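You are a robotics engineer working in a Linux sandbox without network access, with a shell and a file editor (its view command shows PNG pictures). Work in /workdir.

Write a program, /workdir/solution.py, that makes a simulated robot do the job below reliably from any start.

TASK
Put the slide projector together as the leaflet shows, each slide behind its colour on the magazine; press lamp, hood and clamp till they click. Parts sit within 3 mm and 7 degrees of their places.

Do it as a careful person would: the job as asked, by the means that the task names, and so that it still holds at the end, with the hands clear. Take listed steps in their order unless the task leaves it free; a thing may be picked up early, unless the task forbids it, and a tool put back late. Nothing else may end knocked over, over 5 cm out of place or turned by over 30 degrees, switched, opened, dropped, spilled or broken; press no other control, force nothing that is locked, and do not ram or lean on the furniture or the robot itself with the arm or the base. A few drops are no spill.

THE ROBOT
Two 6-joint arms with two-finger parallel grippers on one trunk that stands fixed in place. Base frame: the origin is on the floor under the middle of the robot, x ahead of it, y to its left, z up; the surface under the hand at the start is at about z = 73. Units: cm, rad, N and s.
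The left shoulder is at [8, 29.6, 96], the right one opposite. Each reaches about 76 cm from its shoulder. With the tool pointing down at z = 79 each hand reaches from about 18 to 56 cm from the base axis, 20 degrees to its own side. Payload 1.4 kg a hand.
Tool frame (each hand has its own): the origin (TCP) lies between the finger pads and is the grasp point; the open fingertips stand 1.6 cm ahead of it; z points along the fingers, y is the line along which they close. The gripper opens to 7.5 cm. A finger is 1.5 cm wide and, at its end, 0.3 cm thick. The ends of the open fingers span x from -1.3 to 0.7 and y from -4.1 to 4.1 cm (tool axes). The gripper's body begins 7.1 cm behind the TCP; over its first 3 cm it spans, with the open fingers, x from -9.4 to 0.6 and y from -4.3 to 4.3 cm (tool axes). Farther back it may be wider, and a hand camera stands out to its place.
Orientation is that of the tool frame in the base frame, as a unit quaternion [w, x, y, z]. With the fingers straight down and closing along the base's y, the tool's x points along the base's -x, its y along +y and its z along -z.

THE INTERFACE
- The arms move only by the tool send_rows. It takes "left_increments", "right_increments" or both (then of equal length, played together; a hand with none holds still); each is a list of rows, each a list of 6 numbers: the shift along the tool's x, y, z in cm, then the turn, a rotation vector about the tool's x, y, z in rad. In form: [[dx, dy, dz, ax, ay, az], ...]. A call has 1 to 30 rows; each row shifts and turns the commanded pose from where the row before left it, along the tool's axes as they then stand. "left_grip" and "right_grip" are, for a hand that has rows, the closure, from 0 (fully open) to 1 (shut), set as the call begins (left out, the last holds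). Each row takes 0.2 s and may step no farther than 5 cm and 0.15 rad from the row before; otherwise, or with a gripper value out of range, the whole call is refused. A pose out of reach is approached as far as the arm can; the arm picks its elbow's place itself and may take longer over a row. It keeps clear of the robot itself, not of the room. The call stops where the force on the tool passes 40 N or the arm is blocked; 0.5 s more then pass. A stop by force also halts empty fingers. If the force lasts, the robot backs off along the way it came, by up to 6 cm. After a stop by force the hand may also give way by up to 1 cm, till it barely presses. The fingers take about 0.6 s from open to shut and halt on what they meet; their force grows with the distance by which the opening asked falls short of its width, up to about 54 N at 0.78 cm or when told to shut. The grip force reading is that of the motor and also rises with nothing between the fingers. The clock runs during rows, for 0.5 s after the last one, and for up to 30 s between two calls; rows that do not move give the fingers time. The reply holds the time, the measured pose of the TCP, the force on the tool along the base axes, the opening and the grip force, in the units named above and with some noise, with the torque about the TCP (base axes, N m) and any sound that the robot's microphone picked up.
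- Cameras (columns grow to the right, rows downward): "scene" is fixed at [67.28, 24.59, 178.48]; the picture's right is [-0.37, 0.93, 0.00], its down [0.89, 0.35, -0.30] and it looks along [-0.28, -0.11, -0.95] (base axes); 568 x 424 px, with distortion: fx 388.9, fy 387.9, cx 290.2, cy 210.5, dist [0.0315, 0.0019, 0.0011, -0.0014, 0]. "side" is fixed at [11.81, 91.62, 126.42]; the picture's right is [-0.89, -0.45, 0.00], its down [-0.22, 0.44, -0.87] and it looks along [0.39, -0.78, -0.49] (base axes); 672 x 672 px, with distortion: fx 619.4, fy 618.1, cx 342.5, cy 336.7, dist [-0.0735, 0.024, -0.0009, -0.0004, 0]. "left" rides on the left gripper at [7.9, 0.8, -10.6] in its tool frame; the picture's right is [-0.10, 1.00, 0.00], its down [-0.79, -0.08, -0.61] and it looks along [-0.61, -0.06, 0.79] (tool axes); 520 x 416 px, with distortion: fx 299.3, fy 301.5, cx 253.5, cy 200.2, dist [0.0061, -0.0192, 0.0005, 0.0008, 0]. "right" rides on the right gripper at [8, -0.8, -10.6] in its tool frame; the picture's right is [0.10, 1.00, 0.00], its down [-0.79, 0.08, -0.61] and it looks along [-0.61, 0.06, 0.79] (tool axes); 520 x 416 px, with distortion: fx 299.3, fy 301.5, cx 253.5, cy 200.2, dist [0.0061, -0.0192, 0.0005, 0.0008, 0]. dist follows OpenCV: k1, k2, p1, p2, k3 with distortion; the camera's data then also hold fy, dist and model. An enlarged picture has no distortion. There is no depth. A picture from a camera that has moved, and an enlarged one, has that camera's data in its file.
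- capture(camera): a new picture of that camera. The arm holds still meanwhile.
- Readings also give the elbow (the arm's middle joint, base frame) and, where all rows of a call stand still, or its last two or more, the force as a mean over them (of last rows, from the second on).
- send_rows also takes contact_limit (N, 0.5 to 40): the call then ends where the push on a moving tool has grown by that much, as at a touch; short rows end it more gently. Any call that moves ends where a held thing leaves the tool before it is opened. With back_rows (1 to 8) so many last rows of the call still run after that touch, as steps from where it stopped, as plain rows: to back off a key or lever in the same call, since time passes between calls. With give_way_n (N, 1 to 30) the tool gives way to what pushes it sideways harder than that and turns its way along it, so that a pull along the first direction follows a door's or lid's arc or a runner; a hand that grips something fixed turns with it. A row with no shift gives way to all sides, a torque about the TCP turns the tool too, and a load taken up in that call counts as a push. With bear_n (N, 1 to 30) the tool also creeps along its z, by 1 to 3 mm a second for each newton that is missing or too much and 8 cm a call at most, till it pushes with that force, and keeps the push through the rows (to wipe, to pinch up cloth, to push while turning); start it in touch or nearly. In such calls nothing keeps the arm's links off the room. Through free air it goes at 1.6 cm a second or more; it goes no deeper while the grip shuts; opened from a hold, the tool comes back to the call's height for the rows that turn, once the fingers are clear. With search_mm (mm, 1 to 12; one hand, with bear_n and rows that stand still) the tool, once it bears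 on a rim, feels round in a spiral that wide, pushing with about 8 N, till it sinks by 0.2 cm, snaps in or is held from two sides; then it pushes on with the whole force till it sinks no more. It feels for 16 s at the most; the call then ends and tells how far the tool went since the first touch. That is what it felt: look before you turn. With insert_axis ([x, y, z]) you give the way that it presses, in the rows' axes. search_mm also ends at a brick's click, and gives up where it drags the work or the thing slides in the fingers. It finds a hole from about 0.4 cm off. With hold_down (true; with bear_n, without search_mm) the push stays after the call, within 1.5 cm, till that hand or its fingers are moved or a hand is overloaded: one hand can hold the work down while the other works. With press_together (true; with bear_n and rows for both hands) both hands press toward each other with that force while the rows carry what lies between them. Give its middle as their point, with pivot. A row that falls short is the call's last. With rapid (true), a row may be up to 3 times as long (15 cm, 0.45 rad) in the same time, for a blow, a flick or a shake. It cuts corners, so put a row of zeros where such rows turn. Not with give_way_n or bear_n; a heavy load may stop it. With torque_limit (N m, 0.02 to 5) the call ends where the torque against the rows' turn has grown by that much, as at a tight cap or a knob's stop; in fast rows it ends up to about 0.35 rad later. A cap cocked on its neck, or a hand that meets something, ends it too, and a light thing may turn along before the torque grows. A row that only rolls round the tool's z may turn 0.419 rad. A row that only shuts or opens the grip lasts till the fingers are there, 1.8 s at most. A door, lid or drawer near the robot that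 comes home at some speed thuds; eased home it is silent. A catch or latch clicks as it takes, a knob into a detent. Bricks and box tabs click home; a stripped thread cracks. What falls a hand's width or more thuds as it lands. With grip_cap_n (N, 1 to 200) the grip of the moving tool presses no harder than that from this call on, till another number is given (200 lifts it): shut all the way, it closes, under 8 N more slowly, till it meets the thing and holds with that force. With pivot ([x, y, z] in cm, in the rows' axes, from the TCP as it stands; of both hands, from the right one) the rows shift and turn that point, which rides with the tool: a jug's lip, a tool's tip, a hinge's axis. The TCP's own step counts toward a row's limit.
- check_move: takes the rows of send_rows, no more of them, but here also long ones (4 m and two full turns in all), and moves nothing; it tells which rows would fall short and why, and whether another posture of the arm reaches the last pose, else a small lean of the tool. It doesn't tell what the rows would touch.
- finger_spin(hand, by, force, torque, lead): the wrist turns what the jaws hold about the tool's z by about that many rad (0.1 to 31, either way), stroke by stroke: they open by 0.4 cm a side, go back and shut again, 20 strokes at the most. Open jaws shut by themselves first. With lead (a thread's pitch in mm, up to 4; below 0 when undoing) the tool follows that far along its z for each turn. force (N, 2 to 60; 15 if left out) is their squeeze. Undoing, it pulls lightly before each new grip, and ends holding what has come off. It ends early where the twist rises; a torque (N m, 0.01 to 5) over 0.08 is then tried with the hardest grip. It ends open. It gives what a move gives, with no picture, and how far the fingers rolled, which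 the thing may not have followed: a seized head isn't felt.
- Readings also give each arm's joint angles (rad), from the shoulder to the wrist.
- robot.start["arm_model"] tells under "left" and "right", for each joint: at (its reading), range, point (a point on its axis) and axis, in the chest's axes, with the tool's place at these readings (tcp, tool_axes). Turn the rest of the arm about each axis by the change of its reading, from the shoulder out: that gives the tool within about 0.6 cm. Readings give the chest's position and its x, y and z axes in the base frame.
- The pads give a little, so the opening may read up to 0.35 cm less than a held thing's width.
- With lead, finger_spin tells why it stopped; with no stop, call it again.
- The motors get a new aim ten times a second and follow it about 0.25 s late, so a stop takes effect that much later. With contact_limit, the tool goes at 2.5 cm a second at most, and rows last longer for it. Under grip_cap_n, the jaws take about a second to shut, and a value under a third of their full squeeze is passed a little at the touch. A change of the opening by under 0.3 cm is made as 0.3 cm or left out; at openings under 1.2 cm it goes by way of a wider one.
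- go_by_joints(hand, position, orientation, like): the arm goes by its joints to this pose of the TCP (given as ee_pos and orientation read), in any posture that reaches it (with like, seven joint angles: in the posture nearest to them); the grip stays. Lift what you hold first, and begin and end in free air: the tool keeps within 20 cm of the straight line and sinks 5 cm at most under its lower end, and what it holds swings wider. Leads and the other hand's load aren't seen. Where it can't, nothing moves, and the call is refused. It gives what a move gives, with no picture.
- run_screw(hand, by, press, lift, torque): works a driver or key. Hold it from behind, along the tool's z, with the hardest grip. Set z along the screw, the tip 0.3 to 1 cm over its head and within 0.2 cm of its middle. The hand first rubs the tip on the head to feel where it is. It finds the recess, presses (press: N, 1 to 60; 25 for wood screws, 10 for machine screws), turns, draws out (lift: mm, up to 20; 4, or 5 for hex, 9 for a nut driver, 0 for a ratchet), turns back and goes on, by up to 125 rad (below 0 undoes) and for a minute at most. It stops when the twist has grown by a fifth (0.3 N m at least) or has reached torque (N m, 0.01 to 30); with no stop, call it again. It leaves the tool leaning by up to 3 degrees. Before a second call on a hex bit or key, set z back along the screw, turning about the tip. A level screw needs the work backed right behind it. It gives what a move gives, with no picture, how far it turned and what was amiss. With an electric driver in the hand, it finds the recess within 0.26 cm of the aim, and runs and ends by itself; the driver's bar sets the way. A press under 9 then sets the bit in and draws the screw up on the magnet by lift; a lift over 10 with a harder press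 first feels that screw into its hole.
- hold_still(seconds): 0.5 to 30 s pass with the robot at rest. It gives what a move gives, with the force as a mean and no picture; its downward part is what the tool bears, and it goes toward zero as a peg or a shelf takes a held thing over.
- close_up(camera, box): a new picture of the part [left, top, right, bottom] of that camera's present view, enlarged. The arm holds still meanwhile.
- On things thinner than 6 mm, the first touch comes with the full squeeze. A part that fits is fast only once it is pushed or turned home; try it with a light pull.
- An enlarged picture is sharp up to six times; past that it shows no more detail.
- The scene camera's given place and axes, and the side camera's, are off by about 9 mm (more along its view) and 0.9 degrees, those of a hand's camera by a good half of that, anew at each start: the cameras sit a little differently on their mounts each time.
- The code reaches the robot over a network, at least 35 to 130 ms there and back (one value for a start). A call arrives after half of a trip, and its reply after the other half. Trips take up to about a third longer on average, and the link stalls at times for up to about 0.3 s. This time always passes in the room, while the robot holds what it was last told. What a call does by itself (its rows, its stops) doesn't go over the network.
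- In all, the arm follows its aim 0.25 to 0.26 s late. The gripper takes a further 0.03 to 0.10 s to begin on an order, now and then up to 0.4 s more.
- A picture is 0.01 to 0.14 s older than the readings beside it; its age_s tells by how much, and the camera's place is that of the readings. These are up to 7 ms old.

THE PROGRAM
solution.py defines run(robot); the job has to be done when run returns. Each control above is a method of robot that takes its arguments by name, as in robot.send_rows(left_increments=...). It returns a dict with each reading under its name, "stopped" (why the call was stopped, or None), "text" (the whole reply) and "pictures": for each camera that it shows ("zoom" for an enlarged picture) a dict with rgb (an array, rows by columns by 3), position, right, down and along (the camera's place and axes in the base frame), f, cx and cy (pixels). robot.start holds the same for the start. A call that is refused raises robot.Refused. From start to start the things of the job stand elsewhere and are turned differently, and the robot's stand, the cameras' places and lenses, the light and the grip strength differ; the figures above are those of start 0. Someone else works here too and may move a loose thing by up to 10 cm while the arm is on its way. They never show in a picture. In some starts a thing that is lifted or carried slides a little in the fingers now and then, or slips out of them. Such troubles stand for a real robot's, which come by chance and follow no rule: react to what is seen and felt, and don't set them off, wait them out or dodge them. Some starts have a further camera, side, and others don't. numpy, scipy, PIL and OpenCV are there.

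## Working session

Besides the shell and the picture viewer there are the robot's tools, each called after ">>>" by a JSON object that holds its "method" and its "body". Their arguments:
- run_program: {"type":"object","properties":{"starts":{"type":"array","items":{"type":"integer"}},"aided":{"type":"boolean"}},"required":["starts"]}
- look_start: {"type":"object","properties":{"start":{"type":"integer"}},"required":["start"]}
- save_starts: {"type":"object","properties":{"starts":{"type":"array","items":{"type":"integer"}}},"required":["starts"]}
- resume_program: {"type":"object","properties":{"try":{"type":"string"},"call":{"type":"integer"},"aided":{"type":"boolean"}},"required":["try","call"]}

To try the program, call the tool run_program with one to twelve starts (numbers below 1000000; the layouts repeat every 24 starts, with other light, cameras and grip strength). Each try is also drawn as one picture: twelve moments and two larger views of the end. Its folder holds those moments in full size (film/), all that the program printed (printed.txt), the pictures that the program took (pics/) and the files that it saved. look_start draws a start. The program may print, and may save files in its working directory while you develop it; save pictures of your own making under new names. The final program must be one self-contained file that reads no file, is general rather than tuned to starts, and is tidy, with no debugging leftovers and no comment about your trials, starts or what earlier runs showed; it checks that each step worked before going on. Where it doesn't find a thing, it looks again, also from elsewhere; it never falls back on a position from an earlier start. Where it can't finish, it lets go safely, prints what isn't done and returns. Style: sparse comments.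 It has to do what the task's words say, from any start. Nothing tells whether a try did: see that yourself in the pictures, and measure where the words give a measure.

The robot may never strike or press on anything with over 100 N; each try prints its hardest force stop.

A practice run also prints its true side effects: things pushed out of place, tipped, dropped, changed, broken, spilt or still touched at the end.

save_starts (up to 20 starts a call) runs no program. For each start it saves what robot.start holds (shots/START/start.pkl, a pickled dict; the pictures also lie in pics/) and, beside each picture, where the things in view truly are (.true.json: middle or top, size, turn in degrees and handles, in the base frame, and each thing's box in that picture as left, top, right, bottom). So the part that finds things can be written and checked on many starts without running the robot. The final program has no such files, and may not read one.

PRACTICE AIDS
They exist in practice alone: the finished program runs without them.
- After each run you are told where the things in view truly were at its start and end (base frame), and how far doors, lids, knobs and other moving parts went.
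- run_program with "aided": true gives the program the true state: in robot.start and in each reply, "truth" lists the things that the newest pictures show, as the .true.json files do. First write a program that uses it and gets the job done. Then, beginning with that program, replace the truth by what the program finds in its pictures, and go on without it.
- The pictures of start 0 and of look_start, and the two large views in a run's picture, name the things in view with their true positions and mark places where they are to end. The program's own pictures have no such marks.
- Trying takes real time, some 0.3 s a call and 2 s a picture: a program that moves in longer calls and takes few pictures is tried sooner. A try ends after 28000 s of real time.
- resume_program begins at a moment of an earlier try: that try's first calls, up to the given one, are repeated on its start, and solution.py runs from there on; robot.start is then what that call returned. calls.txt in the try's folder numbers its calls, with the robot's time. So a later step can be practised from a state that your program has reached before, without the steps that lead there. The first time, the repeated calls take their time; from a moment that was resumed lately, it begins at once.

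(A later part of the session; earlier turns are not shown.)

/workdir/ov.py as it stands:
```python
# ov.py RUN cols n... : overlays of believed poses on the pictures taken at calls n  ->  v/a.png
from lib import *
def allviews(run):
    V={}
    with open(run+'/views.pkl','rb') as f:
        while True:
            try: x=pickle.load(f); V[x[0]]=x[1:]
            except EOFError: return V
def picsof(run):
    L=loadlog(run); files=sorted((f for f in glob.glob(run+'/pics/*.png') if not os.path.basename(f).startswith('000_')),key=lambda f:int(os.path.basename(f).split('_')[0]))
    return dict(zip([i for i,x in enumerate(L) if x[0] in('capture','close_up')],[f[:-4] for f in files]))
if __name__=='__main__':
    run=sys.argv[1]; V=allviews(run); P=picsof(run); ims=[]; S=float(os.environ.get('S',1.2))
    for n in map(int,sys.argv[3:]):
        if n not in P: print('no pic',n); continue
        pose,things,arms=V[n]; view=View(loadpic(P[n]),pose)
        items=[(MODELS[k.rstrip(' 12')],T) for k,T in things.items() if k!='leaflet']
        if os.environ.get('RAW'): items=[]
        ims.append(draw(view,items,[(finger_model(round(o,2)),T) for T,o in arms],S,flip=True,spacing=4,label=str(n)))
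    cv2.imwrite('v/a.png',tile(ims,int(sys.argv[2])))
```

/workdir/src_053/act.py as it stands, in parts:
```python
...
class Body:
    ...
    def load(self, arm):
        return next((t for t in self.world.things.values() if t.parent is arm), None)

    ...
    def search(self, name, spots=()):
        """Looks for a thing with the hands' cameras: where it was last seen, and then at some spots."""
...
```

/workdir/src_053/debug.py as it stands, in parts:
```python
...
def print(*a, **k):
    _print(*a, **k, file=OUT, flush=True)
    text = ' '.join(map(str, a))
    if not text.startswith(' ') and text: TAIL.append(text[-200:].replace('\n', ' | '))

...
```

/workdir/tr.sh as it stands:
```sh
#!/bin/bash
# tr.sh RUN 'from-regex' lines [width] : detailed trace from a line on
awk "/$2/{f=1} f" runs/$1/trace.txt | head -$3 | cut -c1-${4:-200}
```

>>> {"method": "run_program", "body": {"starts": [208,214,215,216,217,218,219,220,221,222]}}

```text
start 208: the program ran to its end; ended at 1220 s after 609 calls; force stops 0; side effects: none; picture: runs/053_start208/film.png
truly, at the start (base frame, cm): slide projector middle [49.9, -0.3, 77.8], turned -92.0 degrees; lamp mirror middle [39.0, 37.5, 76.3], turned -90.0 degrees; condenser middle [50.3, 35.6, 76.3], turned 5.0 degrees; heat filter middle [39.0, 22.5, 76.3], turned -90.0 degrees; condenser middle [44.1, 44.6, 73.7], turned -161.0 degrees; projection lens middle [59.4, -25.1, 76.3], turned -93.0 degrees; slide magazine middle [49.2, -28.8, 75.1], turned -93.0 degrees; green slide middle [39.3, -27.9, 76.3], turned -93.0 degrees; red slide middle [39.8, -18.9, 76.3], turned -93.0 degrees; white slide middle [38.7, -36.9, 76.3], turned -93.0 degrees; blue slide middle [39.1, -30.9, 76.3],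 turned -93.0 degrees; yellow slide middle [39.4, -24.9, 76.3], turned -93.0 degrees; purple slide middle [38.9, -33.9, 76.3], turned -93.0 degrees; orange slide middle [39.6, -21.9, 76.3], turned -93.0 degrees; projector lamp middle [57.9, 15.3, 74.1], turned 127.0 degrees; lamp hood middle [65.5, 31.5, 78.0], turned -98.0 degrees
truly, at the end (base frame, cm): slide projector middle [42.5, -2.1, 77.8], turned -85.0 degrees; lamp mirror middle [45.6, 9.2, 79.3], turned -85.0 degrees; condenser middle [46.1, 3.3, 79.3], turned -85.0 degrees; heat filter middle [46.3, 1.1, 79.3], turned -85.0 degrees; condenser middle [46.5, -1.1, 79.3], turned -85.0 degrees; projection lens middle [47.3, -10.7, 79.3], turned -85.0 degrees; slide magazine middle [37.9, -4.2, 77.3], turned -86.0 degrees; green slide middle [37.5, 1.1, 78.9], turned -86.0 degrees; red slide middle [37.6, -0.4, 78.9], turned -86.0 degrees; white slide middle [37.8, -1.9, 78.9], turned -86.0 degrees; blue slide middle [37.9, -3.4, 78.9], turned -86.0 degrees; yellow slide middle [38.0, -4.9, 78.9], turned -86.0 degrees; purple slide middle [38.1, -6.4, 78.9], turned -86.0 degrees; orange slide middle [38.2, -7.9, 78.9], turned -85.0 degrees; projector lamp middle [45.8, 6.4, 79.0], turned 67.0 degrees; lamp hood middle [46.0, 4.1, 80.3], turned -85.0 degrees
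the fingers did not close on the hood
found missing []
The projector is put together.
cpu 124 calls 609

start 214: the program ran to its end; ended at 1543 s after 716 calls; force stops 0; side effects: none; picture: runs/053_start214/film.png
truly, at the start (base frame, cm): slide projector middle [62.5, 2.4, 77.8], turned -97.0 degrees; lamp mirror middle [49.0, 37.5, 76.3], turned -90.0 degrees; condenser middle [48.6, 43.6, 73.7], turned 6.0 degrees; heat filter middle [49.0, 22.5, 76.3], turned -90.0 degrees; condenser middle [61.1, 43.8, 73.8], turned 90.0 degrees; projection lens middle [77.8, -7.6, 75.2], turned 159.0 degrees; slide magazine middle [59.0, -28.3, 75.1], turned -90.0 degrees; green slide middle [49.0, -28.0, 76.3], turned -90.0 degrees; red slide middle [49.0, -19.0, 76.3], turned -90.0 degrees; white slide middle [49.0, -37.0, 76.3], turned -90.0 degrees; blue slide middle [49.0, -31.0, 76.3], turned -90.0 degrees; yellow slide middle [49.0, -25.0, 76.3], turned -90.0 degrees; purple slide middle [49.0, -34.0, 76.3], turned -90.0 degrees; orange slide middle [49.0, -22.0, 76.3], turned -90.0 degrees; projector lamp middle [51.6, 25.5, 74.9], turned 91.0 degrees; lamp hood middle [74.2, 30.6, 78.1], turned 42.0 degrees
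truly, at the end (base frame, cm): slide projector middle [48.9, 3.3, 77.8], turned -92.0 degrees; lamp mirror middle [53.3, 14.1, 79.3], turned -92.0 degrees; condenser middle [52.9, 3.7, 79.3], turned -92.0 degrees; heat filter middle [53.0, 5.9, 79.3], turned -92.0 degrees; condenser middle [53.1, 8.1, 79.3], turned 88.0 degrees; projection lens middle [52.5, -5.8, 79.3], turned -92.0 degrees; slide magazine middle [44.1, 1.7, 77.3], turned -92.0 degrees; green slide middle [44.3, 6.9, 78.9], turned -92.0 degrees; red slide middle [44.2, 5.4, 78.9], turned -92.0 degrees; white slide middle [44.2, 3.9, 78.9], turned -93.0 degrees; blue slide middle [44.1, 2.4, 78.9], turned -92.0 degrees; yellow slide middle [44.1, 0.9, 78.9], turned -93.0 degrees; purple slide middle [44.0, -0.6, 78.9], turned -91.0 degrees; orange slide middle [44.0, -2.1, 78.9], turned -91.0 degrees; projector lamp middle [53.2, 11.2, 79.0], turned -154.0 degrees; lamp hood middle [53.1, 8.9, 80.3], turned -92.0 degrees
shove lens F=3.5 [77.4 -8.8 75.2] to [ 72.9 -16.5  75.2] by 0
found lens[77.6 -8.8 75. ] missing []
shove lens F=3.5 [77.6 -8.8 75. ] to [ 76.3 -16.7  75. ] by 0
found lens[ 76.5 -15.7  74.9] missing []
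The projector is put together.
cpu 149 calls 716

start 215: the program ran to its end; ended at 1332 s after 629 calls; force stops 0; side effects: none; picture: runs/053_start215/film.png
truly, at the start (base frame, cm): slide projector middle [55.0, 11.3, 77.8], turned -172.0 degrees; lamp mirror middle [44.7, 46.3, 76.3], turned -93.0 degrees; condenser middle [58.2, 37.1, 76.3], turned -164.0 degrees; heat filter middle [44.0, 31.3, 76.3], turned -93.0 degrees; condenser middle [54.0, 48.8, 76.3], turned 52.0 degrees; projection lens middle [64.2, -12.6, 76.3], turned -92.0 degrees; slide magazine middle [54.1, -16.4, 75.1], turned -92.0 degrees; green slide middle [44.1, -15.7, 76.3], turned -92.0 degrees; red slide middle [44.5, -6.7, 76.3], turned -92.0 degrees; white slide middle [43.8, -24.7, 76.3], turned -92.0 degrees; blue slide middle [44.0, -18.7, 76.3], turned -92.0 degrees; yellow slide middle [44.2, -12.7, 76.3], turned -92.0 degrees; purple slide middle [43.9, -21.7, 76.3], turned -92.0 degrees; orange slide middle [44.4, -9.7, 76.3], turned -92.0 degrees; projector lamp middle [54.1, 33.3, 76.8], turned -93.0 degrees; lamp hood middle [66.4, 38.0, 78.1], turned 93.0 degrees
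truly, at the end (base frame, cm): slide projector middle [46.5, 9.0, 77.8], turned -168.0 degrees; lamp mirror middle [58.2, 7.4, 79.3], turned -168.0 degrees; condenser middle [52.3, 6.1, 79.3], turned -167.0 degrees; heat filter middle [50.1, 5.7, 79.3], turned -167.0 degrees; condenser middle [48.0, 5.2, 79.3], turned 12.0 degrees; projection lens middle [38.7, 3.2, 79.3], turned -168.0 degrees; slide magazine middle [43.7, 13.3, 77.3], turned -168.0 degrees; green slide middle [48.9, 14.4, 78.9], turned -168.0 degrees; red slide middle [47.5, 14.1, 78.9], turned -168.0 degrees; white slide middle [46.0, 13.8, 78.9], turned -168.0 degrees; blue slide middle [44.5, 13.4, 78.9], turned -168.0 degrees; yellow slide middle [43.1, 13.1, 78.9], turned -168.0 degrees; purple slide middle [41.5, 12.8, 78.9], turned 12.0 degrees; orange slide middle [40.1, 12.5, 78.9], turned -168.0 degrees; projector lamp middle [55.3, 6.8, 79.0], turned -38.0 degrees; lamp hood middle [53.1, 6.3, 80.3], turned -168.0 degrees
The projector is put together.
cpu 109 calls 629

start 216: the program ran to its end; ended at 1289 s after 635 calls; force stops 0; side effects: none; picture: runs/053_start216/film.png
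truly, at the start (base frame, cm): slide projector middle [50.5, 14.5, 77.8], turned -94.0 degrees; lamp mirror middle [39.3, 53.4, 76.3], turned -93.0 degrees; condenser middle [49.9, 51.7, 76.3], turned 49.0 degrees; heat filter middle [38.5, 38.4, 76.3], turned -93.0 degrees; condenser middle [44.2, 51.8, 76.3], turned 1.0 degrees; projection lens middle [57.4, -8.5, 76.3], turned -91.0 degrees; slide magazine middle [47.4, -12.6, 75.1], turned -91.0 degrees; green slide middle [37.4, -12.2, 76.3], turned -91.0 degrees; red slide middle [37.5, -3.2, 76.3], turned -91.0 degrees; white slide middle [37.3, -21.2, 76.3], turned -91.0 degrees; blue slide middle [37.4, -15.2, 76.3], turned -91.0 degrees; yellow slide middle [37.5, -9.2, 76.3], turned -91.0 degrees; purple slide middle [37.4, -18.2, 76.3], turned -91.0 degrees; orange slide middle [37.5, -6.2, 76.3], turned -91.0 degrees; projector lamp middle [61.5, 29.6, 74.1], turned 106.0 degrees; lamp hood middle [58.4, 47.9, 78.1], turned -93.0 degrees
truly, at the end (base frame, cm): slide projector middle [42.6, 13.7, 77.8], turned -94.0 degrees; lamp mirror middle [47.4, 24.3, 79.3], turned -94.0 degrees; condenser middle [47.0, 18.4, 79.3], turned 86.0 degrees; heat filter middle [46.8, 16.2, 79.3], turned -94.0 degrees; condenser middle [46.6, 14.0, 79.3], turned 86.0 degrees; projection lens middle [45.9, 4.4, 79.3], turned -94.0 degrees; slide magazine middle [37.7, 12.3, 77.3], turned -94.0 degrees; green slide middle [38.1, 17.6, 78.9], turned -94.0 degrees; red slide middle [38.0, 16.0, 78.9], turned -94.0 degrees; white slide middle [37.9, 14.6, 78.9], turned -94.0 degrees; blue slide middle [37.8, 13.1, 78.9], turned -94.0 degrees; yellow slide middle [37.7, 11.5, 78.9], turned -94.0 degrees; purple slide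 middle [37.6, 10.1, 78.9], turned -94.0 degrees; orange slide middle [37.4, 8.6, 78.9], turned -94.0 degrees; projector lamp middle [47.2, 21.5, 79.0], turned 42.0 degrees; lamp hood middle [47.0, 19.2, 80.3], turned -95.0 degrees
The projector is put together.
cpu 115 calls 635

start 217: the program ran to its end; ended at 1209 s after 608 calls; force stops 0; side effects: none; picture: runs/053_start217/film.png
truly, at the start (base frame, cm): slide projector middle [49.2, 12.1, 77.8], turned -98.0 degrees; lamp mirror middle [37.9, 47.2, 76.3], turned -89.0 degrees; condenser middle [46.8, 39.5, 76.3], turned 70.0 degrees; heat filter middle [38.2, 32.2, 76.3], turned -89.0 degrees; condenser middle [48.4, 54.8, 73.7], turned -66.0 degrees; projection lens middle [58.3, -3.9, 75.2], turned -157.0 degrees; slide magazine middle [49.0, -18.3, 75.1], turned -90.0 degrees; green slide middle [39.0, -18.0, 76.3], turned -90.0 degrees; red slide middle [39.0, -9.0, 76.3], turned -90.0 degrees; white slide middle [39.0, -27.0, 76.3], turned -90.0 degrees; blue slide middle [39.0, -21.0, 76.3], turned -90.0 degrees; yellow slide middle [39.0, -15.0, 76.3], turned -90.0 degrees; purple slide middle [39.0, -24.0, 76.3], turned -90.0 degrees; orange slide middle [39.0, -12.0, 76.3], turned -90.0 degrees; projector lamp middle [48.4, 29.7, 74.9], turned 92.0 degrees; lamp hood middle [59.4, 36.4, 78.1], turned -87.0 degrees
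truly, at the end (base frame, cm): slide projector middle [42.3, 11.2, 77.8], turned -97.0 degrees; lamp mirror middle [47.7, 21.6, 79.3], turned -98.0 degrees; condenser middle [47.0, 15.6, 79.3], turned 82.0 degrees; heat filter middle [46.7, 13.4, 79.3], turned -98.0 degrees; condenser middle [46.4, 11.2, 79.3], turned -97.0 degrees; projection lens middle [45.1, 1.9, 79.3], turned -97.0 degrees; slide magazine middle [37.4, 10.1, 77.3], turned -98.0 degrees; green slide middle [38.1, 15.4, 78.9], turned -98.0 degrees; red slide middle [37.9, 13.9, 78.9], turned -98.0 degrees; white slide middle [37.7, 12.4, 78.9], turned -98.0 degrees; blue slide middle [37.5, 10.9, 78.9], turned -98.0 degrees; yellow slide middle [37.3, 9.4, 78.9], turned -98.0 degrees; purple slide middle [37.1, 7.9, 78.9], turned -98.0 degrees; orange slide middle [36.9, 6.5, 78.9], turned -98.0 degrees; projector lamp middle [47.3, 18.7, 79.0], turned 104.0 degrees; lamp hood middle [47.0, 16.4, 80.3], turned -98.0 degrees
The projector is put together.
cpu 141 calls 608

start 218: the program ran to its end; ended at 1073 s after 558 calls; force stops 0; side effects: none; picture: runs/053_start218/film.png
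truly, at the start (base frame, cm): slide projector middle [46.5, -2.1, 77.8], turned -92.0 degrees; lamp mirror middle [33.0, 31.9, 76.3], turned -89.0 degrees; condenser middle [44.6, 26.5, 76.3], turned 40.0 degrees; heat filter middle [33.4, 16.9, 76.3], turned -89.0 degrees; condenser middle [39.4, 22.8, 76.3], turned -172.0 degrees; projection lens middle [53.8, -29.6, 76.3], turned -94.0 degrees; slide magazine middle [43.5, -33.1, 75.1], turned -94.0 degrees; green slide middle [33.6, -32.0, 76.3], turned -94.0 degrees; red slide middle [34.3, -23.0, 76.3], turned -94.0 degrees; white slide middle [32.9, -41.0, 76.3], turned -94.0 degrees; blue slide middle [33.4, -35.0, 76.3], turned -94.0 degrees; yellow slide middle [33.8, -29.0, 76.3], turned -94.0 degrees; purple slide middle [33.1, -38.0, 76.3], turned -94.0 degrees; orange slide middle [34.1, -26.0, 76.3], turned -94.0 degrees; projector lamp middle [30.0, 4.7, 74.1], turned -95.0 degrees; lamp hood middle [57.6, 25.6, 78.1], turned 0.0 degrees
truly, at the end (base frame, cm): slide projector middle [46.5, -2.1, 77.8], turned -92.0 degrees; lamp mirror middle [51.0, 8.7, 79.3], turned -93.0 degrees; condenser middle [50.6, -1.7, 79.3], turned 87.0 degrees; heat filter middle [50.7, 0.5, 79.3], turned -92.0 degrees; condenser middle [50.7, 2.7, 79.3], turned -93.0 degrees; projection lens middle [50.1, -11.3, 79.3], turned -92.0 degrees; slide magazine middle [41.7, -3.7, 77.3], turned -92.0 degrees; green slide middle [42.0, 1.6, 78.9], turned -92.0 degrees; red slide middle [41.9, 0.1, 78.9], turned -92.0 degrees; white slide middle [41.9, -1.4, 78.9], turned -92.0 degrees; blue slide middle [41.8, -2.8, 78.9], turned -92.0 degrees; yellow slide middle [41.7, -4.4, 78.9], turned -92.0 degrees; purple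 slide middle [41.7, -5.9, 78.9], turned -93.0 degrees; orange slide middle [41.6, -7.4, 78.9], turned -93.0 degrees; projector lamp middle [50.9, 5.8, 79.0], turned 11.0 degrees; lamp hood middle [50.8, 3.5, 80.3], turned -92.0 degrees
The projector is put together.
cpu 105 calls 558

start 219: the program ran to its end; ended at 1283 s after 631 calls; force stops 0; side effects: none; picture: runs/053_start219/film.png
truly, at the start (base frame, cm): slide projector middle [49.5, 11.0, 77.8], turned -90.0 degrees; lamp mirror middle [37.1, 47.4, 76.3], turned -87.0 degrees; condenser middle [42.5, 48.4, 76.3], turned 23.0 degrees; heat filter middle [37.9, 32.4, 76.3], turned -87.0 degrees; condenser middle [39.0, 39.0, 76.3], turned -171.0 degrees; projection lens middle [59.1, -5.0, 75.2], turned -179.0 degrees; slide magazine middle [49.2, -18.1, 75.1], turned -88.0 degrees; green slide middle [39.2, -18.1, 76.3], turned -88.0 degrees; red slide middle [38.9, -9.1, 76.3], turned -88.0 degrees; white slide middle [39.5, -27.1, 76.3], turned -88.0 degrees; blue slide middle [39.3, -21.1, 76.3], turned -88.0 degrees; yellow slide middle [39.1, -15.1, 76.3], turned -88.0 degrees; purple slide middle [39.4, -24.1, 76.3], turned -88.0 degrees; orange slide middle [39.0, -12.1, 76.3], turned -88.0 degrees; projector lamp middle [47.3, 30.3, 74.9], turned 3.0 degrees; lamp hood middle [58.8, 42.2, 78.1], turned 81.0 degrees
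truly, at the end (base frame, cm): slide projector middle [46.0, 8.8, 77.8], turned -90.0 degrees; lamp mirror middle [50.1, 19.8, 79.3], turned -90.0 degrees; condenser middle [50.1, 13.8, 79.3], turned 90.0 degrees; heat filter middle [50.0, 11.6, 79.3], turned -91.0 degrees; condenser middle [50.1, 9.4, 79.3], turned -91.0 degrees; projection lens middle [50.1, -0.1, 79.3], turned -90.0 degrees; slide magazine middle [41.3, 7.1, 77.3], turned -90.0 degrees; green slide middle [41.3, 12.4, 78.9], turned -90.0 degrees; red slide middle [41.3, 10.8, 78.9], turned -90.0 degrees; white slide middle [41.3, 9.4, 78.9], turned -90.0 degrees; blue slide middle [41.3, 7.9, 78.9], turned -90.0 degrees; yellow slide middle [41.3, 6.4, 78.9], turned -90.0 degrees; purple slide middle [41.3, 4.9, 78.9], turned -90.0 degrees; orange slide middle [41.3, 3.3, 78.9], turned -90.0 degrees; projector lamp middle [50.0, 16.9, 79.0], turned 90.0 degrees; lamp hood middle [50.0, 14.6, 80.3], turned -90.0 degrees
The projector is put together.
cpu 128 calls 631

start 220: the program ran to its end; ended at 1309 s after 646 calls; force stops 0; side effects: none; picture: runs/053_start220/film.png
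truly, at the start (base frame, cm): slide projector middle [54.0, 6.6, 77.8], turned -88.0 degrees; lamp mirror middle [43.4, 42.6, 76.3], turned -94.0 degrees; condenser middle [46.7, 38.8, 76.3], turned -88.0 degrees; heat filter middle [42.4, 27.6, 76.3], turned -94.0 degrees; condenser middle [54.2, 42.0, 76.3], turned -27.0 degrees; projection lens middle [66.7, -13.3, 75.8], turned 155.0 degrees; slide magazine middle [52.6, -22.5, 75.1], turned -88.0 degrees; green slide middle [42.6, -22.5, 76.3], turned -88.0 degrees; red slide middle [42.4, -13.5, 76.3], turned -88.0 degrees; white slide middle [42.8, -31.5, 76.3], turned -88.0 degrees; blue slide middle [42.7, -25.5, 76.3], turned -88.0 degrees; yellow slide middle [42.5, -19.5, 76.3], turned -88.0 degrees; purple slide middle [42.8, -28.5, 76.3], turned -88.0 degrees; orange slide middle [42.4, -16.5, 76.3], turned -88.0 degrees; projector lamp middle [49.5, 25.1, 74.9], turned 33.0 degrees; lamp hood middle [65.3, 35.2, 78.1], turned 71.0 degrees
truly, at the end (base frame, cm): slide projector middle [47.0, 4.3, 77.8], turned -90.0 degrees; lamp mirror middle [51.0, 15.3, 79.3], turned -90.0 degrees; condenser middle [51.0, 4.8, 79.3], turned -90.0 degrees; heat filter middle [51.0, 7.1, 79.3], turned -90.0 degrees; condenser middle [51.0, 9.2, 79.3], turned -90.0 degrees; projection lens middle [51.1, -4.7, 79.3], turned -90.0 degrees; slide magazine middle [42.2, 2.5, 77.3], turned -89.0 degrees; green slide middle [42.1, 7.7, 78.9], turned -89.0 degrees; red slide middle [42.2, 6.3, 78.9], turned -89.0 degrees; white slide middle [42.2, 4.7, 78.9], turned -89.0 degrees; blue slide middle [42.2, 3.3, 78.9], turned -89.0 degrees; yellow slide middle [42.2, 1.7, 78.9], turned -89.0 degrees; purple slide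 middle [42.2, 0.3, 78.9], turned -89.0 degrees; orange slide middle [42.3, -1.2, 78.9], turned -89.0 degrees; projector lamp middle [51.0, 12.4, 79.0], turned -169.0 degrees; lamp hood middle [51.0, 10.1, 80.3], turned -90.0 degrees
the lamp is not where it was
found leaflet[84.  12.3 86.4] lamp[49.1 25.2 74.9] missing []
the condenser 2 slipped out of the fingers
found condenser 2[45.4 39.2 76.2] missing []
The projector is put together.
cpu 153 calls 646

start 221: the program ran to its end; ended at 1589 s after 768 calls; force stops 0; side effects: none; picture: runs/053_start221/film.png
truly, at the start (base frame, cm): slide projector middle [59.3, 7.2, 77.8], turned -89.0 degrees; lamp mirror middle [49.0, 42.5, 76.3], turned -90.0 degrees; condenser middle [56.6, 34.1, 76.3], turned -4.0 degrees; heat filter middle [49.0, 27.5, 76.3], turned -90.0 degrees; condenser middle [49.2, 49.8, 73.7], turned -56.0 degrees; projection lens middle [67.8, -17.7, 76.3], turned -91.0 degrees; slide magazine middle [57.8, -21.8, 75.1], turned -91.0 degrees; green slide middle [47.8, -21.4, 76.3], turned -91.0 degrees; red slide middle [47.9, -12.4, 76.3], turned -91.0 degrees; white slide middle [47.7, -30.4, 76.3], turned -91.0 degrees; blue slide middle [47.8, -24.4, 76.3], turned -91.0 degrees; yellow slide middle [47.8, -18.4, 76.3], turned -91.0 degrees; purple slide middle [47.7, -27.4, 76.3], turned -91.0 degrees; orange slide middle [47.9, -15.4, 76.3], turned -91.0 degrees; projector lamp middle [56.0, 26.9, 74.9], turned 98.0 degrees; lamp hood middle [76.1, 38.3, 78.0], turned -128.0 degrees
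truly, at the end (base frame, cm): slide projector middle [50.4, 5.1, 77.8], turned -86.0 degrees; lamp mirror middle [53.7, 16.4, 79.3], turned -86.0 degrees; condenser middle [54.1, 10.4, 79.3], turned -86.0 degrees; heat filter middle [54.2, 8.2, 79.3], turned -86.0 degrees; condenser middle [54.4, 6.0, 79.3], turned 94.0 degrees; projection lens middle [55.0, -3.6, 79.3], turned -86.0 degrees; slide magazine middle [45.8, 3.0, 77.3], turned -86.0 degrees; green slide middle [45.4, 8.3, 78.9], turned -86.0 degrees; red slide middle [45.4, 6.7, 78.9], turned -85.0 degrees; white slide middle [45.6, 5.3, 78.9], turned -85.0 degrees; blue slide middle [45.7, 3.8, 78.9], turned -85.0 degrees; yellow slide middle [45.8, 2.3, 78.9], turned -86.0 degrees; purple slide middle [45.9, 0.8, 78.9], turned -85.0 degrees; orange slide middle [46.1, -0.7, 78.9], turned -86.0 degrees; projector lamp middle [53.9, 13.5, 79.0], turned -167.0 degrees; lamp hood middle [54.0, 11.2, 80.3], turned -86.0 degrees
the condenser 2 has slid in the fingers
the condenser 2 has slid in the fingers
the condenser 2 has slid in the fingers
The projector is put together.
cpu 147 calls 768

start 222: the program ran to its end; ended at 1562 s after 709 calls; force stops 0; side effects: none; picture: runs/053_start222/film.png
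truly, at the start (base frame, cm): slide projector middle [54.8, 7.5, 77.8], turned 162.0 degrees; lamp mirror middle [43.4, 43.1, 76.3], turned -93.0 degrees; condenser middle [57.4, 35.5, 76.3], turned 164.0 degrees; heat filter middle [42.5, 28.1, 76.3], turned -93.0 degrees; condenser middle [54.1, 48.8, 73.8], turned 87.0 degrees; projection lens middle [64.4, -18.4, 76.3], turned -90.0 degrees; slide magazine middle [56.0, -22.1, 75.1], turned -103.0 degrees; green slide middle [44.4, -22.5, 76.3], turned -90.0 degrees; red slide middle [44.4, -13.5, 76.3], turned -90.0 degrees; white slide middle [44.5, -31.5, 76.3], turned -90.0 degrees; blue slide middle [44.5, -25.5, 76.3], turned -90.0 degrees; yellow slide middle [44.4, -19.5, 76.3], turned -90.0 degrees; purple slide middle [44.5, -28.5, 76.3], turned -90.0 degrees; orange slide middle [44.4, -16.5, 76.3], turned -90.0 degrees; projector lamp middle [58.1, 24.7, 74.9], turned 71.0 degrees; lamp hood middle [66.7, 36.9, 78.1], turned -125.0 degrees
truly, at the end (base frame, cm): slide projector middle [48.3, 5.9, 77.8], turned 163.0 degrees; lamp mirror middle [57.7, -1.2, 79.3], turned 163.0 degrees; condenser middle [51.9, 0.6, 79.3], turned 163.0 degrees; heat filter middle [49.8, 1.2, 79.3], turned 163.0 degrees; condenser middle [47.7, 1.9, 79.3], turned 163.0 degrees; projection lens middle [38.6, 4.8, 79.3], turned 163.0 degrees; slide magazine middle [48.1, 11.0, 77.3], turned 163.0 degrees; green slide middle [53.1, 9.3, 78.9], turned -17.0 degrees; red slide middle [51.7, 9.8, 78.9], turned 163.0 degrees; white slide middle [50.3, 10.2, 78.9], turned -17.0 degrees; blue slide middle [48.8, 10.7, 78.9], turned -18.0 degrees; yellow slide middle [47.4, 11.1, 78.9], turned -18.0 degrees; purple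 slide middle [45.9, 11.6, 78.9], turned -17.0 degrees; orange slide middle [44.6, 12.0, 78.9], turned 163.0 degrees; projector lamp middle [54.9, -0.3, 79.0], turned 91.0 degrees; lamp hood middle [52.7, 0.4, 80.3], turned 163.0 degrees
The projector is put together.
cpu 157 calls 709
```

```bash
cd /workdir; cat ok.py; ls runs/053_start208; cat runs/053_start208/printed.txt | tail -3
```

```text
calls.txt
film
film.png
log.pkl
pics
printed.txt
solution.py
stock239.jpg
stock239.pkl
stock8.jpg
stock8.pkl
trace.txt
views.pkl
found missing []
The projector is put together.
cpu 124 calls 609
```

View /workdir/runs/053_start208/film.png

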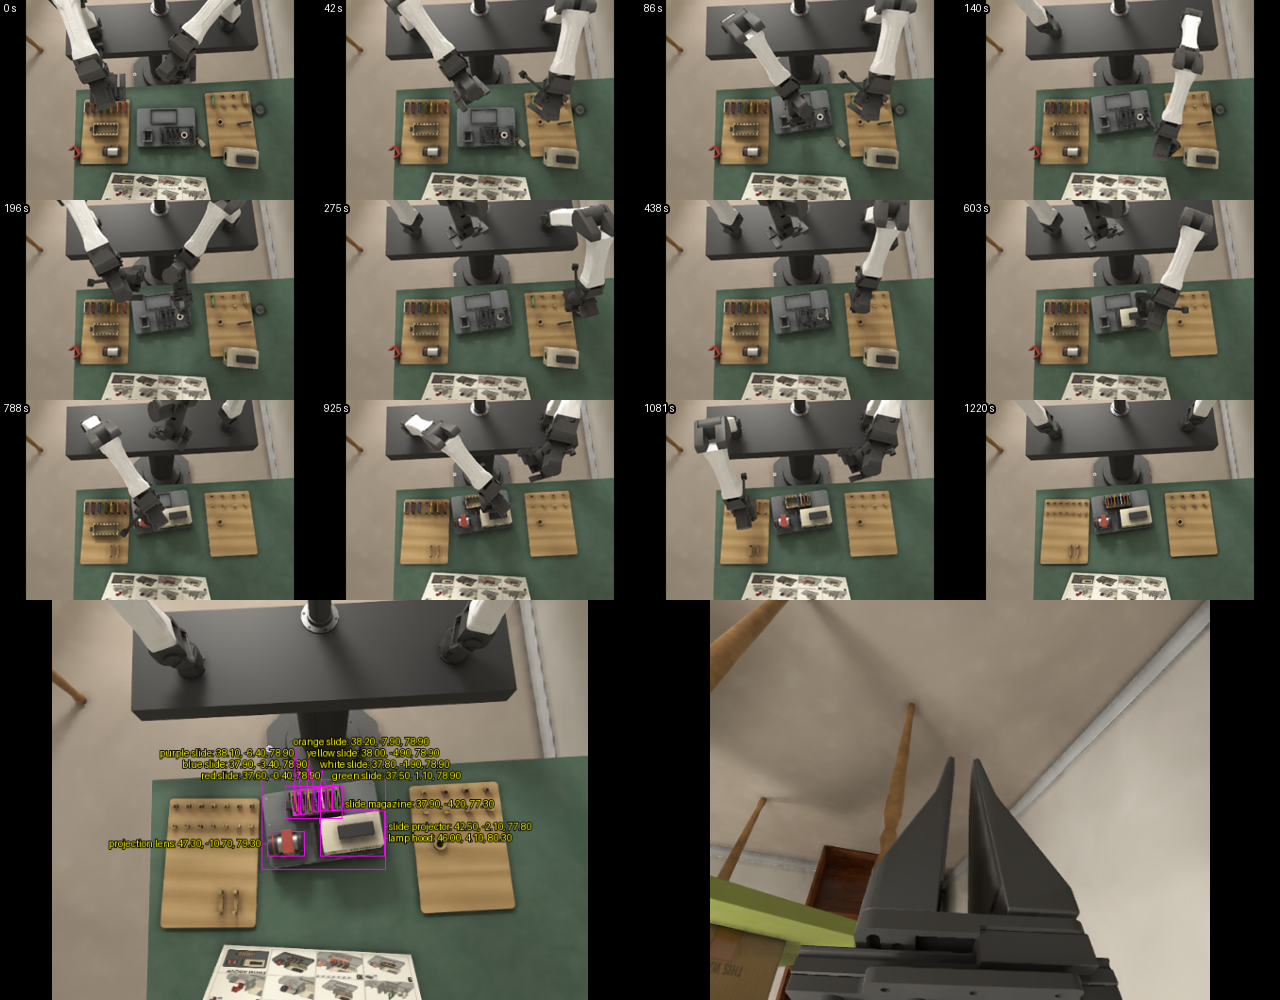

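```bash
cd /workdir; grep -n -i "slide" src/models.py | head -40; grep -n -i "symm\|twin\|flip" src/*.py | head -40; ls v | head -100 | tr '\n' ' '
```

```text
19:SLIDE_HOLDERS = tuple((3.0 * k, 0.23) for k in range(-3, 4))
20:SLIDE_SLOTS = 1.5 * np.arange(-3, 4)
72:    return Model(out + [box(x - 0.6, x + 0.6, -b - 0.01, -b, 0.89, 2.3, 'unknown') for x in SLIDE_SLOTS])
132:    'board': tray_model(()), 'optics tray': tray_model(OPTICS_HOLDERS), 'slide tray': tray_model(SLIDE_HOLDERS),
a.png a1.png a2.png b.png c.png det0.pkl det0.png det1.pkl det1.png det10.pkl det10.png det11.pkl det11.png det12.pkl det12.png det13.pkl det13.png det14.pkl det14.png det15.pkl det15.png det16.pkl det16.png det17.pkl det17.png det18.pkl det18.png det19.pkl det19.png det2.pkl det2.png det20.pkl det20.png det21.pkl det21.png det22.pkl det22.png det23.pkl det23.png det3.pkl det3.png det4.pkl det4.png det5.pkl det5.png det6.pkl det6.png det7.pkl det7.png det8.pkl det8.png det9.pkl det9.png hv0.png hv1.png hv18.png hv19.png hv2.png hv4.png hv5.png hv6.png light.npy m0.png m1.png o1.txt o2.txt probe.pkl scale_clam.pkl scale_lens.pkl syn_22,5_204_lens.pkl syn_22,5_205_magazine.pkl syn_22,5_210_lens.pkl syn_22,5_214_magazine.pkl syn_22,5_215_lens.pkl syn_22,5_215_magazine.pkl syn_22,5_216_lens.pkl syn_22,5_220_lens.pkl syn_22,5_220_magazine.pkl syn_22,5_221_lens.pkl syn_22,5_230_lens.pkl syn_22,5_236_lens.pkl syn_22,5_239_lens.pkl syn_22,5_244_lens.pkl syn_22,5_248_lens.pkl syn_22,5_249_lens.pkl syn_22,5_251_magazine.pkl t45_a.txt t45_b.txt t4_after.txt t4_after2.txt t4_before.txt t53_a.txt t53_b.txt t56_a.txt t62_a.txt t62_b.txt t64_a.txt t64_b.txt t65_a.txt t66_a.pkl 
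```

```bash
cd /workdir; for s in 208 214 215 216 217 218 219 220 221 222; do echo -n "$s snaps: "; grep -c -i "snap" runs/053_start$s/calls.txt; done; head -5 runs/053_start208/calls.txt | cut -c1-250; cat brief.sh; cat tt.sh
```

```text
208 snaps: 0
214 snaps: 0
215 snaps: 0
216 snaps: 0
217 snaps: 0
218 snaps: 0
219 snaps: 0
220 snaps: 0
221 snaps: 0
222 snaps: 0
1 5.0 s send_rows
2 9.1 s send_rows
3 9.2 s capture
4 9.3 s close_up
5 9.4 s close_up
#!/bin/bash
# brief.sh RUN [from-regex]
awk "/${2:-.}/{f=1} f" runs/$1/trace.txt | grep -v '^    ' | grep -v '^  \(approach\|close_on\|set_in\|post_w\|open_and\|\*\|press\|in_seat False \[ *[0-9][0-9]\|stock\)' | awk '{k=$1 $2 $3; if (k!=p) print; p=k}' | cut -c1-170
#!/bin/bash
# tt.sh RUN 'from-regex' lines : compact detailed trace
./tr.sh $1 "$2" $3 400 | grep -v 'feel left' | sed 's/  */ /g; s/ [a-z ]*[?!]* [0-9.]*\/[0-9]*\/c[0-9]* d=[0-9.,]*;//g' | cut -c1-${4:-150}
```

```bash
cd /workdir; cat src/models.py; python - <<'E'
import pickle
for s in (208,214,215,216,217,218,219,220,221,222):
    f=open(f'runs/053_start{s}/log.pkl','rb'); L=pickle.load(f)
    out=[]
    for i,b in enumerate(L):
        e=pickle.loads(b) if isinstance(b,bytes) else b
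        t=e[2].get('text','') if isinstance(e[2],dict) else ''
        import re
        m=re.search(r'heard: ([^\n]*)',t)
        if m: out.append((i,m.group(1)[:30]))
    print(s,out)
E
```

```text
COLOURS = {
    'unknown': (100, 100, 100), 'glass': (100, 100, 100), 'table': (62, 78, 66), 'wood': (134, 110, 75),
    'deck': (93, 97, 97), 'dark': (47, 47, 45), 'finger': (56, 55, 52), 'china': (178, 174, 157),
    'cream': (151, 146, 125), 'beige': (129, 116, 87), 'steel': (134, 133, 123), 'brass': (133, 105, 44),
    'bulb': (141, 138, 124), 'scarlet': (133, 63, 54), 'filter': (70, 109, 74), 'paper': (194, 188, 168),
    'red': (143, 64, 53), 'orange': (174, 105, 57), 'yellow': (175, 149, 61), 'green': (70, 105, 68),
    'blue': (59, 78, 115), 'purple': (89, 64, 105), 'white': (172, 168, 154)}
PAINTS = {name: k for k, name in enumerate(COLOURS)}
LABELS = ('red', 'orange', 'yellow', 'green', 'blue', 'purple', 'white')
PLATES = ('mirror', 'filter', 'condenser', *LABELS)
LONG = ('hood', 'lens', 'magazine')
SIGNS = (-1, 1)
DECK, AXIS_Y, AXIS_Z, BOARD = 3.0, 4.0, 6.3, 0.8
SLOTS = {'mirror': (-11.0, 0.38), 'rear': (-5.0, 0.48), 'filter': (-2.8, 0.28), 'front': (-0.6, 0.48)}
SOCKET_X, HOOD_X, GATE_X, CRADLE_X, WELL = -8.1, -5.7, 2.6, 8.4, (1.0, -4.8)
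OPTICS_HOLDERS = ((-7.5, 0.38), (-2.5, 0.48), (2.5, 0.48), (7.5, 0.28))
SLIDE_HOLDERS = tuple((3.0 * k, 0.23) for k in range(-3, 4))
SLIDE_SLOTS = 1.5 * np.arange(-3, 4)
HOLDER_Y, RING, LENS_REST, LENS_OFFSET = -10.5, (5.0, -0.5), (-4.55, 9.52), 0.58


def slot(x, y, half, foot, top, paint, cut):
    out = []
    for s in SIGNS:
        inner = y + s * 2.58
        out.append(bevelled(x - half - 0.26, x + half + 0.26, inner, inner + s * 0.26, foot, top, 0.2, (0, 0, cut, 0), paint))
        out += [bevelled(x + t * half, x + t * (half + 0.26), y + s * 2.15, inner, foot, top, 0.2, (cut, 0, 0, 0), paint) for t in SIGNS]
    return out


def cradle(x, y, foot, bed, top, paint):
    out = [box(x + t * 1.28, x + t * 2.11, y - 1.96, y + 1.96, foot, bed, paint) for t in SIGNS]
    return out + [bevelled(x + t * 1.28, x + t * 2.11, y + s * 1.96, y + s * 2.71, foot, top, 0.22, (0.19, 0.19, 0.17, 0), paint)
                  for s in SIGNS for t in SIGNS]


def fence(x, y, a, b, top, paint):
    out = [bevelled(x + s * a, x + s * (a + 0.4), y - b - 0.4, y + b + 0.4, DECK, top, 0.24, (0.22, 0, 0, 0), paint) for s in SIGNS]
    return out + [bevelled(x - a, x + a, y + s * b, y + s * (b + 0.4), DECK, top, 0.24, (0, 0, 0.22, 0), paint) for s in SIGNS]


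def disc(radius, level, paint, axis=2, centre=(0, 0), height=0.01):
    return lathe([(level, radius), (level + height, radius)], paint, axis, centre)


def projector_model():
    y = AXIS_Y
    out = [rounded(-13.5, 13.5, -8.8, 8.8, 0, DECK, 1.2, 0.25, 'deck', steps=6)]
    for x, half in SLOTS.values():
        out += [box(x - half, x + half, y - 2.58, y + 2.58, DECK, 3.8, 'dark'), *slot(x, y, half, DECK, 5.8, 'dark', 0.11)]
    out += [disc(1.41, DECK, 'china', 2, (SOCKET_X, y), 1.4), disc(0.95, 4.4, 'glass', 2, (SOCKET_X, y))]
    for y0, y1, z0, z1 in ((-3.2, 3.2, DECK, 4.5), (-3.2, 3.2, 8.1, 9.6), (-3.2, -1.8, 4.5, 8.1), (1.8, 3.2, 4.5, 8.1)):
        out.append(rounded(GATE_X - 0.4, GATE_X + 0.4, y + y0, y + y1, z0, z1, 0.12, 0.12, 'dark'))
    out += cradle(CRADLE_X, y, DECK, 4.4, 6.5, 'deck')
    out += [box(CRADLE_X - 1.28, CRADLE_X + 1.28, y + s * 1.96, y + s * 2.71, DECK, 5.3, 'deck') for s in SIGNS]
    out += fence(HOOD_X, y, 6.67, 3.77, 3.6, 'deck') + fence(*WELL, 5.72, 2.9, 3.7, 'dark')
    return Model(out + [disc(0.22, DECK, 'steel', 2, (s * 12.4, v), 0.05) for s in SIGNS for v in (-7.7, -1.43)])


def magazine_model():
    a, b, inner_a, inner_b, floor = 5.66, 2.835, 5.34, 2.535, 0.375
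    out = [box(-inner_a, inner_a, -inner_b, inner_b, 0, floor, 'beige')]
    for s in SIGNS:
        out.append(box(s * inner_a, s * a, -b, b, 0, 2.6, 'beige'))
        out.append(bevelled(-inner_a, inner_a, s * inner_b, s * b, 0, 2.6, 0.15, (0, 0, 0.13, 0), 'beige'))
        for k in range(8):
            x0, x1 = max(1.5 * (k - 4) + 0.2, -inner_a), min(1.5 * (k - 3) - 0.2, inner_a)
            out.append(bevelled(x0, x1, s * 1.93, s * inner_b, floor, 2.57, 0.22, (0.22 * (k > 0), 0.22 * (k < 7), 0, 0), 'beige'))
    out.append(rounded(a - 0.2, a + 1.53, -0.98, 0.98, 1.36, 2.34, 0.15, 0.15, 'dark'))
    return Model(out + [box(x - 0.6, x + 0.6, -b - 0.01, -b, 0.89, 2.3, 'unknown') for x in SLIDE_SLOTS])


def lens_model():
    return Model([disc(2.145, -3.85, 'dark', 0, height=1.1), disc(1.91, -2.75, 'steel', 0, height=4.41),
                  disc(2.17, 1.7, 'dark', 0, height=2.15), disc(2.21, 2.46, 'scarlet', 0, height=0.31)])


def hood_model():
    vents = [box(x - 0.114, x + 0.114, s * 3.69, s * 3.7, 2.32, 5.33, 'dark') for s in SIGNS for x in -5.12 + 0.702 * np.arange(9)]
    walls = [box(*span, 0, 6.8, 'cream') for s in SIGNS for span in ((-6.6, 6.6, s * 3.44, s * 3.69), (s * 6.35, s * 6.6, -3.44, 3.44))]
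    roof = [box(-6.35, 6.35, -3.44, 3.44, *layer) for layer in ((6.55, 6.6, 'unknown'), (6.6, 6.8, 'cream', 'none'))]
    handle = rounded(-4.72, 2.86, -1.45, 1.45, 6.8, 8.56, 0.17, 0.17, 'dark', foot=False)
    return Model([*walls, *roof, handle, disc(1.89, 6.34, 'glass', 0, (0, 3.3), 0.27), *vents])


def lamp_model():
    return Model([lathe([(0, 0.63), (0.15, 0.8), (1.69, 0.8)], 'brass'),
                  lathe([(1.69, 0.82), (2.08, 1.1), (5.02, 1.1)], 'bulb', edges='outline'),
                  lathe([(5.02, 1.09), (5.34, 1.09), (5.66, 0.92), (6.0, 0.66)], 'dark', edges='outline'), disc(1.092, 5.02, 'dark')])


def clamp_model():
    legs = [bevelled(-1.2, 1.2, s * 1.95, s * 2.63, 3.05, 0, 0.3, (0.18, 0.18, 0.2, 0), 'scarlet') for s in SIGNS]
    return Model([rounded(-1.2, 1.2, -2.63, 2.63, 3.05, 3.68, 0.04, 0.12, 'scarlet', foot=False), *legs])


def plate_model(half, paint, *windows):
    return Model([box(-half, half, -2.5, 2.5, -2.5, 2.5, paint), *windows])


def tray_model(holders):
    out = [prism(rectangle(-10.74, 10.74, -15, 15, 1.0, 6), 0, BOARD, 'wood')]
    for x, half in holders:
        out += slot(x, HOLDER_Y, half, BOARD, 2.15, 'wood', 0.01)
    if holders is OPTICS_HOLDERS:
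        return Model(out + [disc(1.45, BOARD, 'wood', 2, RING, 1.3), disc(0.95, 2.1, 'glass', 2, RING)])
    return Model(out + (cradle(*LENS_REST, BOARD, 1.4, 3.3, 'wood') if holders else []))


FINGER = ((1.41, -0.51, -0.03, 0.26), (-1.09, -2.94, 0.1, 0.69), (-2.82, -4.33, 0.19, 1.36), (-4.32, -6.23, 0.27, 2.2), (-6.3, -9.4, 0.37, 2.4))


@lru_cache(64)
def finger_model(opening):
    out = [box(-9.4, 0.75, -max(opening / 2 + 2.4, 4.3), max(opening / 2 + 2.4, 4.3), -10, -6.2, 'finger', 'none'),
           lathe([(-30, 4.2), (-10, 3.6)], 'finger', 2, (-4.4, 0), 'none'), box(-1, 10.2, -2, 2, -14, -11, 'finger', 'none')]
    for s in SIGNS:
        rings = [[(x, s * (opening / 2 + y), z) for x, y in ((0.69, inner), (back, inner), (back, outer), (0.69, outer))] for z, back, inner, outer in FINGER]
        out += [Solid(rings[k:k + 2], 'finger', 'outline' if k < 3 else 'none') for k in range(4)]
    return Model(out)


BULGE = lathe([(-0.75, 0.3), (-0.64, 1.2), (-0.4, 1.9), (0.4, 1.9), (0.64, 1.2), (0.75, 0.3)], 'glass', 0)
BEAM = Model([box(8, 18.4, -50, 50, 77, 88.5, 'unknown', 'none')])
MODELS = {
    'projector': projector_model(), 'magazine': magazine_model(), 'lens': lens_model(), 'hood': hood_model(),
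    'lamp': lamp_model(), 'clamp': clamp_model(), 'condenser': plate_model(0.39, 'dark', BULGE),
    'mirror': plate_model(0.3, 'steel', disc(2.06, -0.31, 'dark', 0), disc(2.06, 0.3, 'glass', 0)),
    'filter': plate_model(0.2, 'filter', disc(2.06, -0.21, 'glass', 0, height=0.42)),
    'board': tray_model(()), 'optics tray': tray_model(OPTICS_HOLDERS), 'slide tray': tray_model(SLIDE_HOLDERS),
    'leaflet': Model([prism(np.array([[0, 0], [15.3, 0], [15.2, 26.7]]), -21.1, 21.1, 'paper', 1)]),
    **{c: plate_model(0.15, c, box(-0.16, 0.16, -1.75, 1.75, -1.16, 1.16, 'glass')) for c in LABELS}}Traceback (most recent call last):
  File "<stdin>", line 7, in <module>
KeyError: 2
```

```bash
cd /workdir; sed -n 1,40p src/debug.py; cat zoomov.py | head -40; grep -n "purple" runs/053_start215/trace.txt | cut -c1-140 | head -30
```

```text
# ---- development only ----
import pickle, time, traceback
np.set_printoptions(precision=2, suppress=True, linewidth=200)

_print, OUT, TAIL = print, open('trace.txt', 'w'), []
def print(*a, **k):
    _print(*a, **k, file=OUT, flush=True)
    text = ' '.join(map(str, a))
    if not text.startswith(' ') and text: TAIL.append(text[-200:].replace('\n', ' | '))

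class Logged:
    def __init__(self, robot):
        self.robot, self.start, self.Refused, self.n, self.last = robot, robot.start, robot.Refused, 0, robot.start
        self.add('start', {}, robot.start)
    def add(self, name, args, r):
        d = {k: v for k, v in r.items() if k != 'pictures'}
        d['pictures'] = {c: {k: v for k, v in p.items() if k != 'rgb'} for c, p in r.get('pictures', {}).items()}
        if not REPLAY:
            with open('log.pkl', 'ab') as f:
                pickle.dump((name, args, d), f)
    def __getattr__(self, name):
        def call(**k):
            self.n += 1
            r = getattr(self.robot, name)(**k)
            self.add(name, k, r); self.last = r if 'clock' in r else self.last
            if name == 'send_rows':
                h = 'left' if 'left_increments' in k else 'right'
                extra = [l[:230] for l in r['text'].split('\n') if not l.startswith(('left_', 'right_', 'clock', 'chest', 'left joints allow', 'right joints allow'))]
                print(f"    #{self.n} t={r['clock']} {h[0]} n={len(k[h + '_increments'])} {r[h + '_ee_pos']} F{r[h + '_wrist_force']} op={r[h + '_opening']}/{r[h + '_grasp_force']}", r['stopped'] or '', *extra)
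            return r
        return call

def traced(cls, name, show, after=None):
    plain = getattr(cls, name)
    def wrapper(self, *a, **k):
        text = show(self, *a, **k)
        if text: print(text)
        out = plain(self, *a, **k)
# zoomov.py RUN thing cols n... : enlarged crops around a thing with its believed outline
from ov import *
run,name=sys.argv[1:3]; V=allviews(run); P=picsof(run); ims=[]; W=int(os.environ.get('W',420))
for n in map(int,sys.argv[4:]):
    pose,things,arms=V[n]; p=loadpic(P[n]); view=View(p,pose); M=MODELS[name.rstrip(' 12')]
    c=apply(things[name],M.centre); r=float(os.environ.get('R',1.15))*M.radius*view.f/view.depth(c); uv=view.project(c); k=W/2/r
    rgb=cv2.warpAffine(p['rgb'],np.array([[k,0,W/2-k*uv[0]],[0,k,W/2-k*uv[1]]]),(W,W),flags=cv2.INTER_CUBIC)
    v=View(dict(rgb=rgb,f=view.f*k,cx=W/2+k*(view.c[0]-uv[0]),cy=W/2+k*(view.c[1]-uv[1])),pose)
    items=[(M,things[name])]+[(MODELS[q.rstrip(' 12')],T) for q,T in things.items() if q not in('leaflet',name)]
    ims.append(draw(v,[] if os.environ.get('RAW') else items+[(finger_model(round(o,2)),T) for T,o in arms],[],1,flip=True,spacing=5,label=str(n)))
cv2.imwrite('v/a.png',tile(ims,int(sys.argv[3])))
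564:  labels ['green', 'red', 'white', 'blue', 'yellow', 'purple', 'orange']
786: == purple (call 548, t=1191.2)
792:    @550 r   slide tra 0.60/704/c1 d=0.21,0.3;  *purple 0.63/103/c0 d=0.06,0.4
796:    @552 r   slide tra 0.59/900/c1 d=0.18,0.2;  *purple 0.60/93/c0 d=0.01,0.3
801:    @558 r   slide tra 0.65/501/c1 d=0.13,0.2;  *purple 0.65/82/c0 d=0.01,0.3
809:    @562 r   optics tr 0.59/429/c1 d=0.23,0.2;   magazine 0.62/523/c0 d=0.04,0.0;   projector!! 0.34/144/c0 d=0.00,0.0;   hood 0.79/75/c
810:    @563 l   projector 0.52/300/c1 d=0.07,0.2;   magazine 0.65/638/c1 d=0.03,0.1;   hood 0.64/193/c2 d=0.07,0.1;  *purple 0.72/261/c1 d=
813:    @566 r   magazine 0.63/325/c1 d=0.15,0.1;   optics tr 0.58/293/c0 d=0.02,0.0;   projector 0.43/252/c0 d=0.02,0.0;   hood 0.67/149/c0
814:    @567 l   projector 0.54/364/c1 d=0.04,0.1;   magazine 0.66/543/c1 d=0.02,0.0;   hood 0.81/242/c1 d=0.02,0.0;  *purple 0.70/250/c2 d=
825:    @575 r   magazine 0.58/371/c0 d=0.10,0.1;   projector 0.51/350/c1 d=0.06,0.1;   optics tr 0.58/325/c2 d=0.15,0.2;   hood 0.69/162/c1
826:    @576 l   projector 0.53/387/c1 d=0.03,0.1;   magazine 0.62/539/c2 d=0.03,0.1;   hood 0.81/232/c1 d=0.04,0.1;  *purple 0.71/208/c2 d=
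907: == purple (call 623, t=1313.2)
908:    @624 l   magazine 0.65/712/c0 d=0.00,0.0;   projector 0.51/353/c0 d=0.00,0.0;   hood 0.70/301/c1 d=0.00,0.0;  *purple 0.61/90/c1 d=0
909:    @625 r   projector 0.66/403/c0 d=0.00,0.0;   magazine 0.57/238/c1 d=0.00,0.0;   optics tr 0.50/56/c0 d=0.00,0.0;   hood 0.56/75/c0 d
```

```bash
cd /workdir; export OMP_NUM_THREADS=1 OPENBLAS_NUM_THREADS=1; RAW=1 W=450 R=1.3 python zoomov.py runs/053_start215 purple 3 550 552 558 563 567 576; python - <<'E'
import pickle,re
for s in (208,214,215,216,217,218,219,220,221,222):
    f=open(f'runs/053_start{s}/log.pkl','rb'); out=[]; i=0
    while True:
        try: e=pickle.load(f)
        except EOFError: break
        m=re.search(r'heard: ([^\n]*)',e[2].get('text',''))
        if m: out.append((i,m.group(1)[:24]))
        i+=1
    print(s,out)
E
```

```text
208 [(110, 'snap'), (288, 'snap'), (368, 'snap')]
214 [(107, 'snap'), (300, 'snap'), (446, 'snap')]
215 [(87, 'snap'), (263, 'snap'), (367, 'snap')]
216 [(114, 'snap'), (277, 'snap'), (373, 'snap')]
217 [(85, 'snap'), (242, 'snap'), (363, 'snap')]
218 [(90, 'snap'), (249, 'snap'), (320, 'snap')]
219 [(88, 'snap'), (245, 'snap'), (387, 'snap')]
220 [(130, 'snap'), (309, 'snap'), (379, 'snap')]
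221 [(109, 'snap'), (403, 'snap'), (504, 'snap')]
222 [(116, 'snap'), (303, 'snap'), (424, 'snap')]
```

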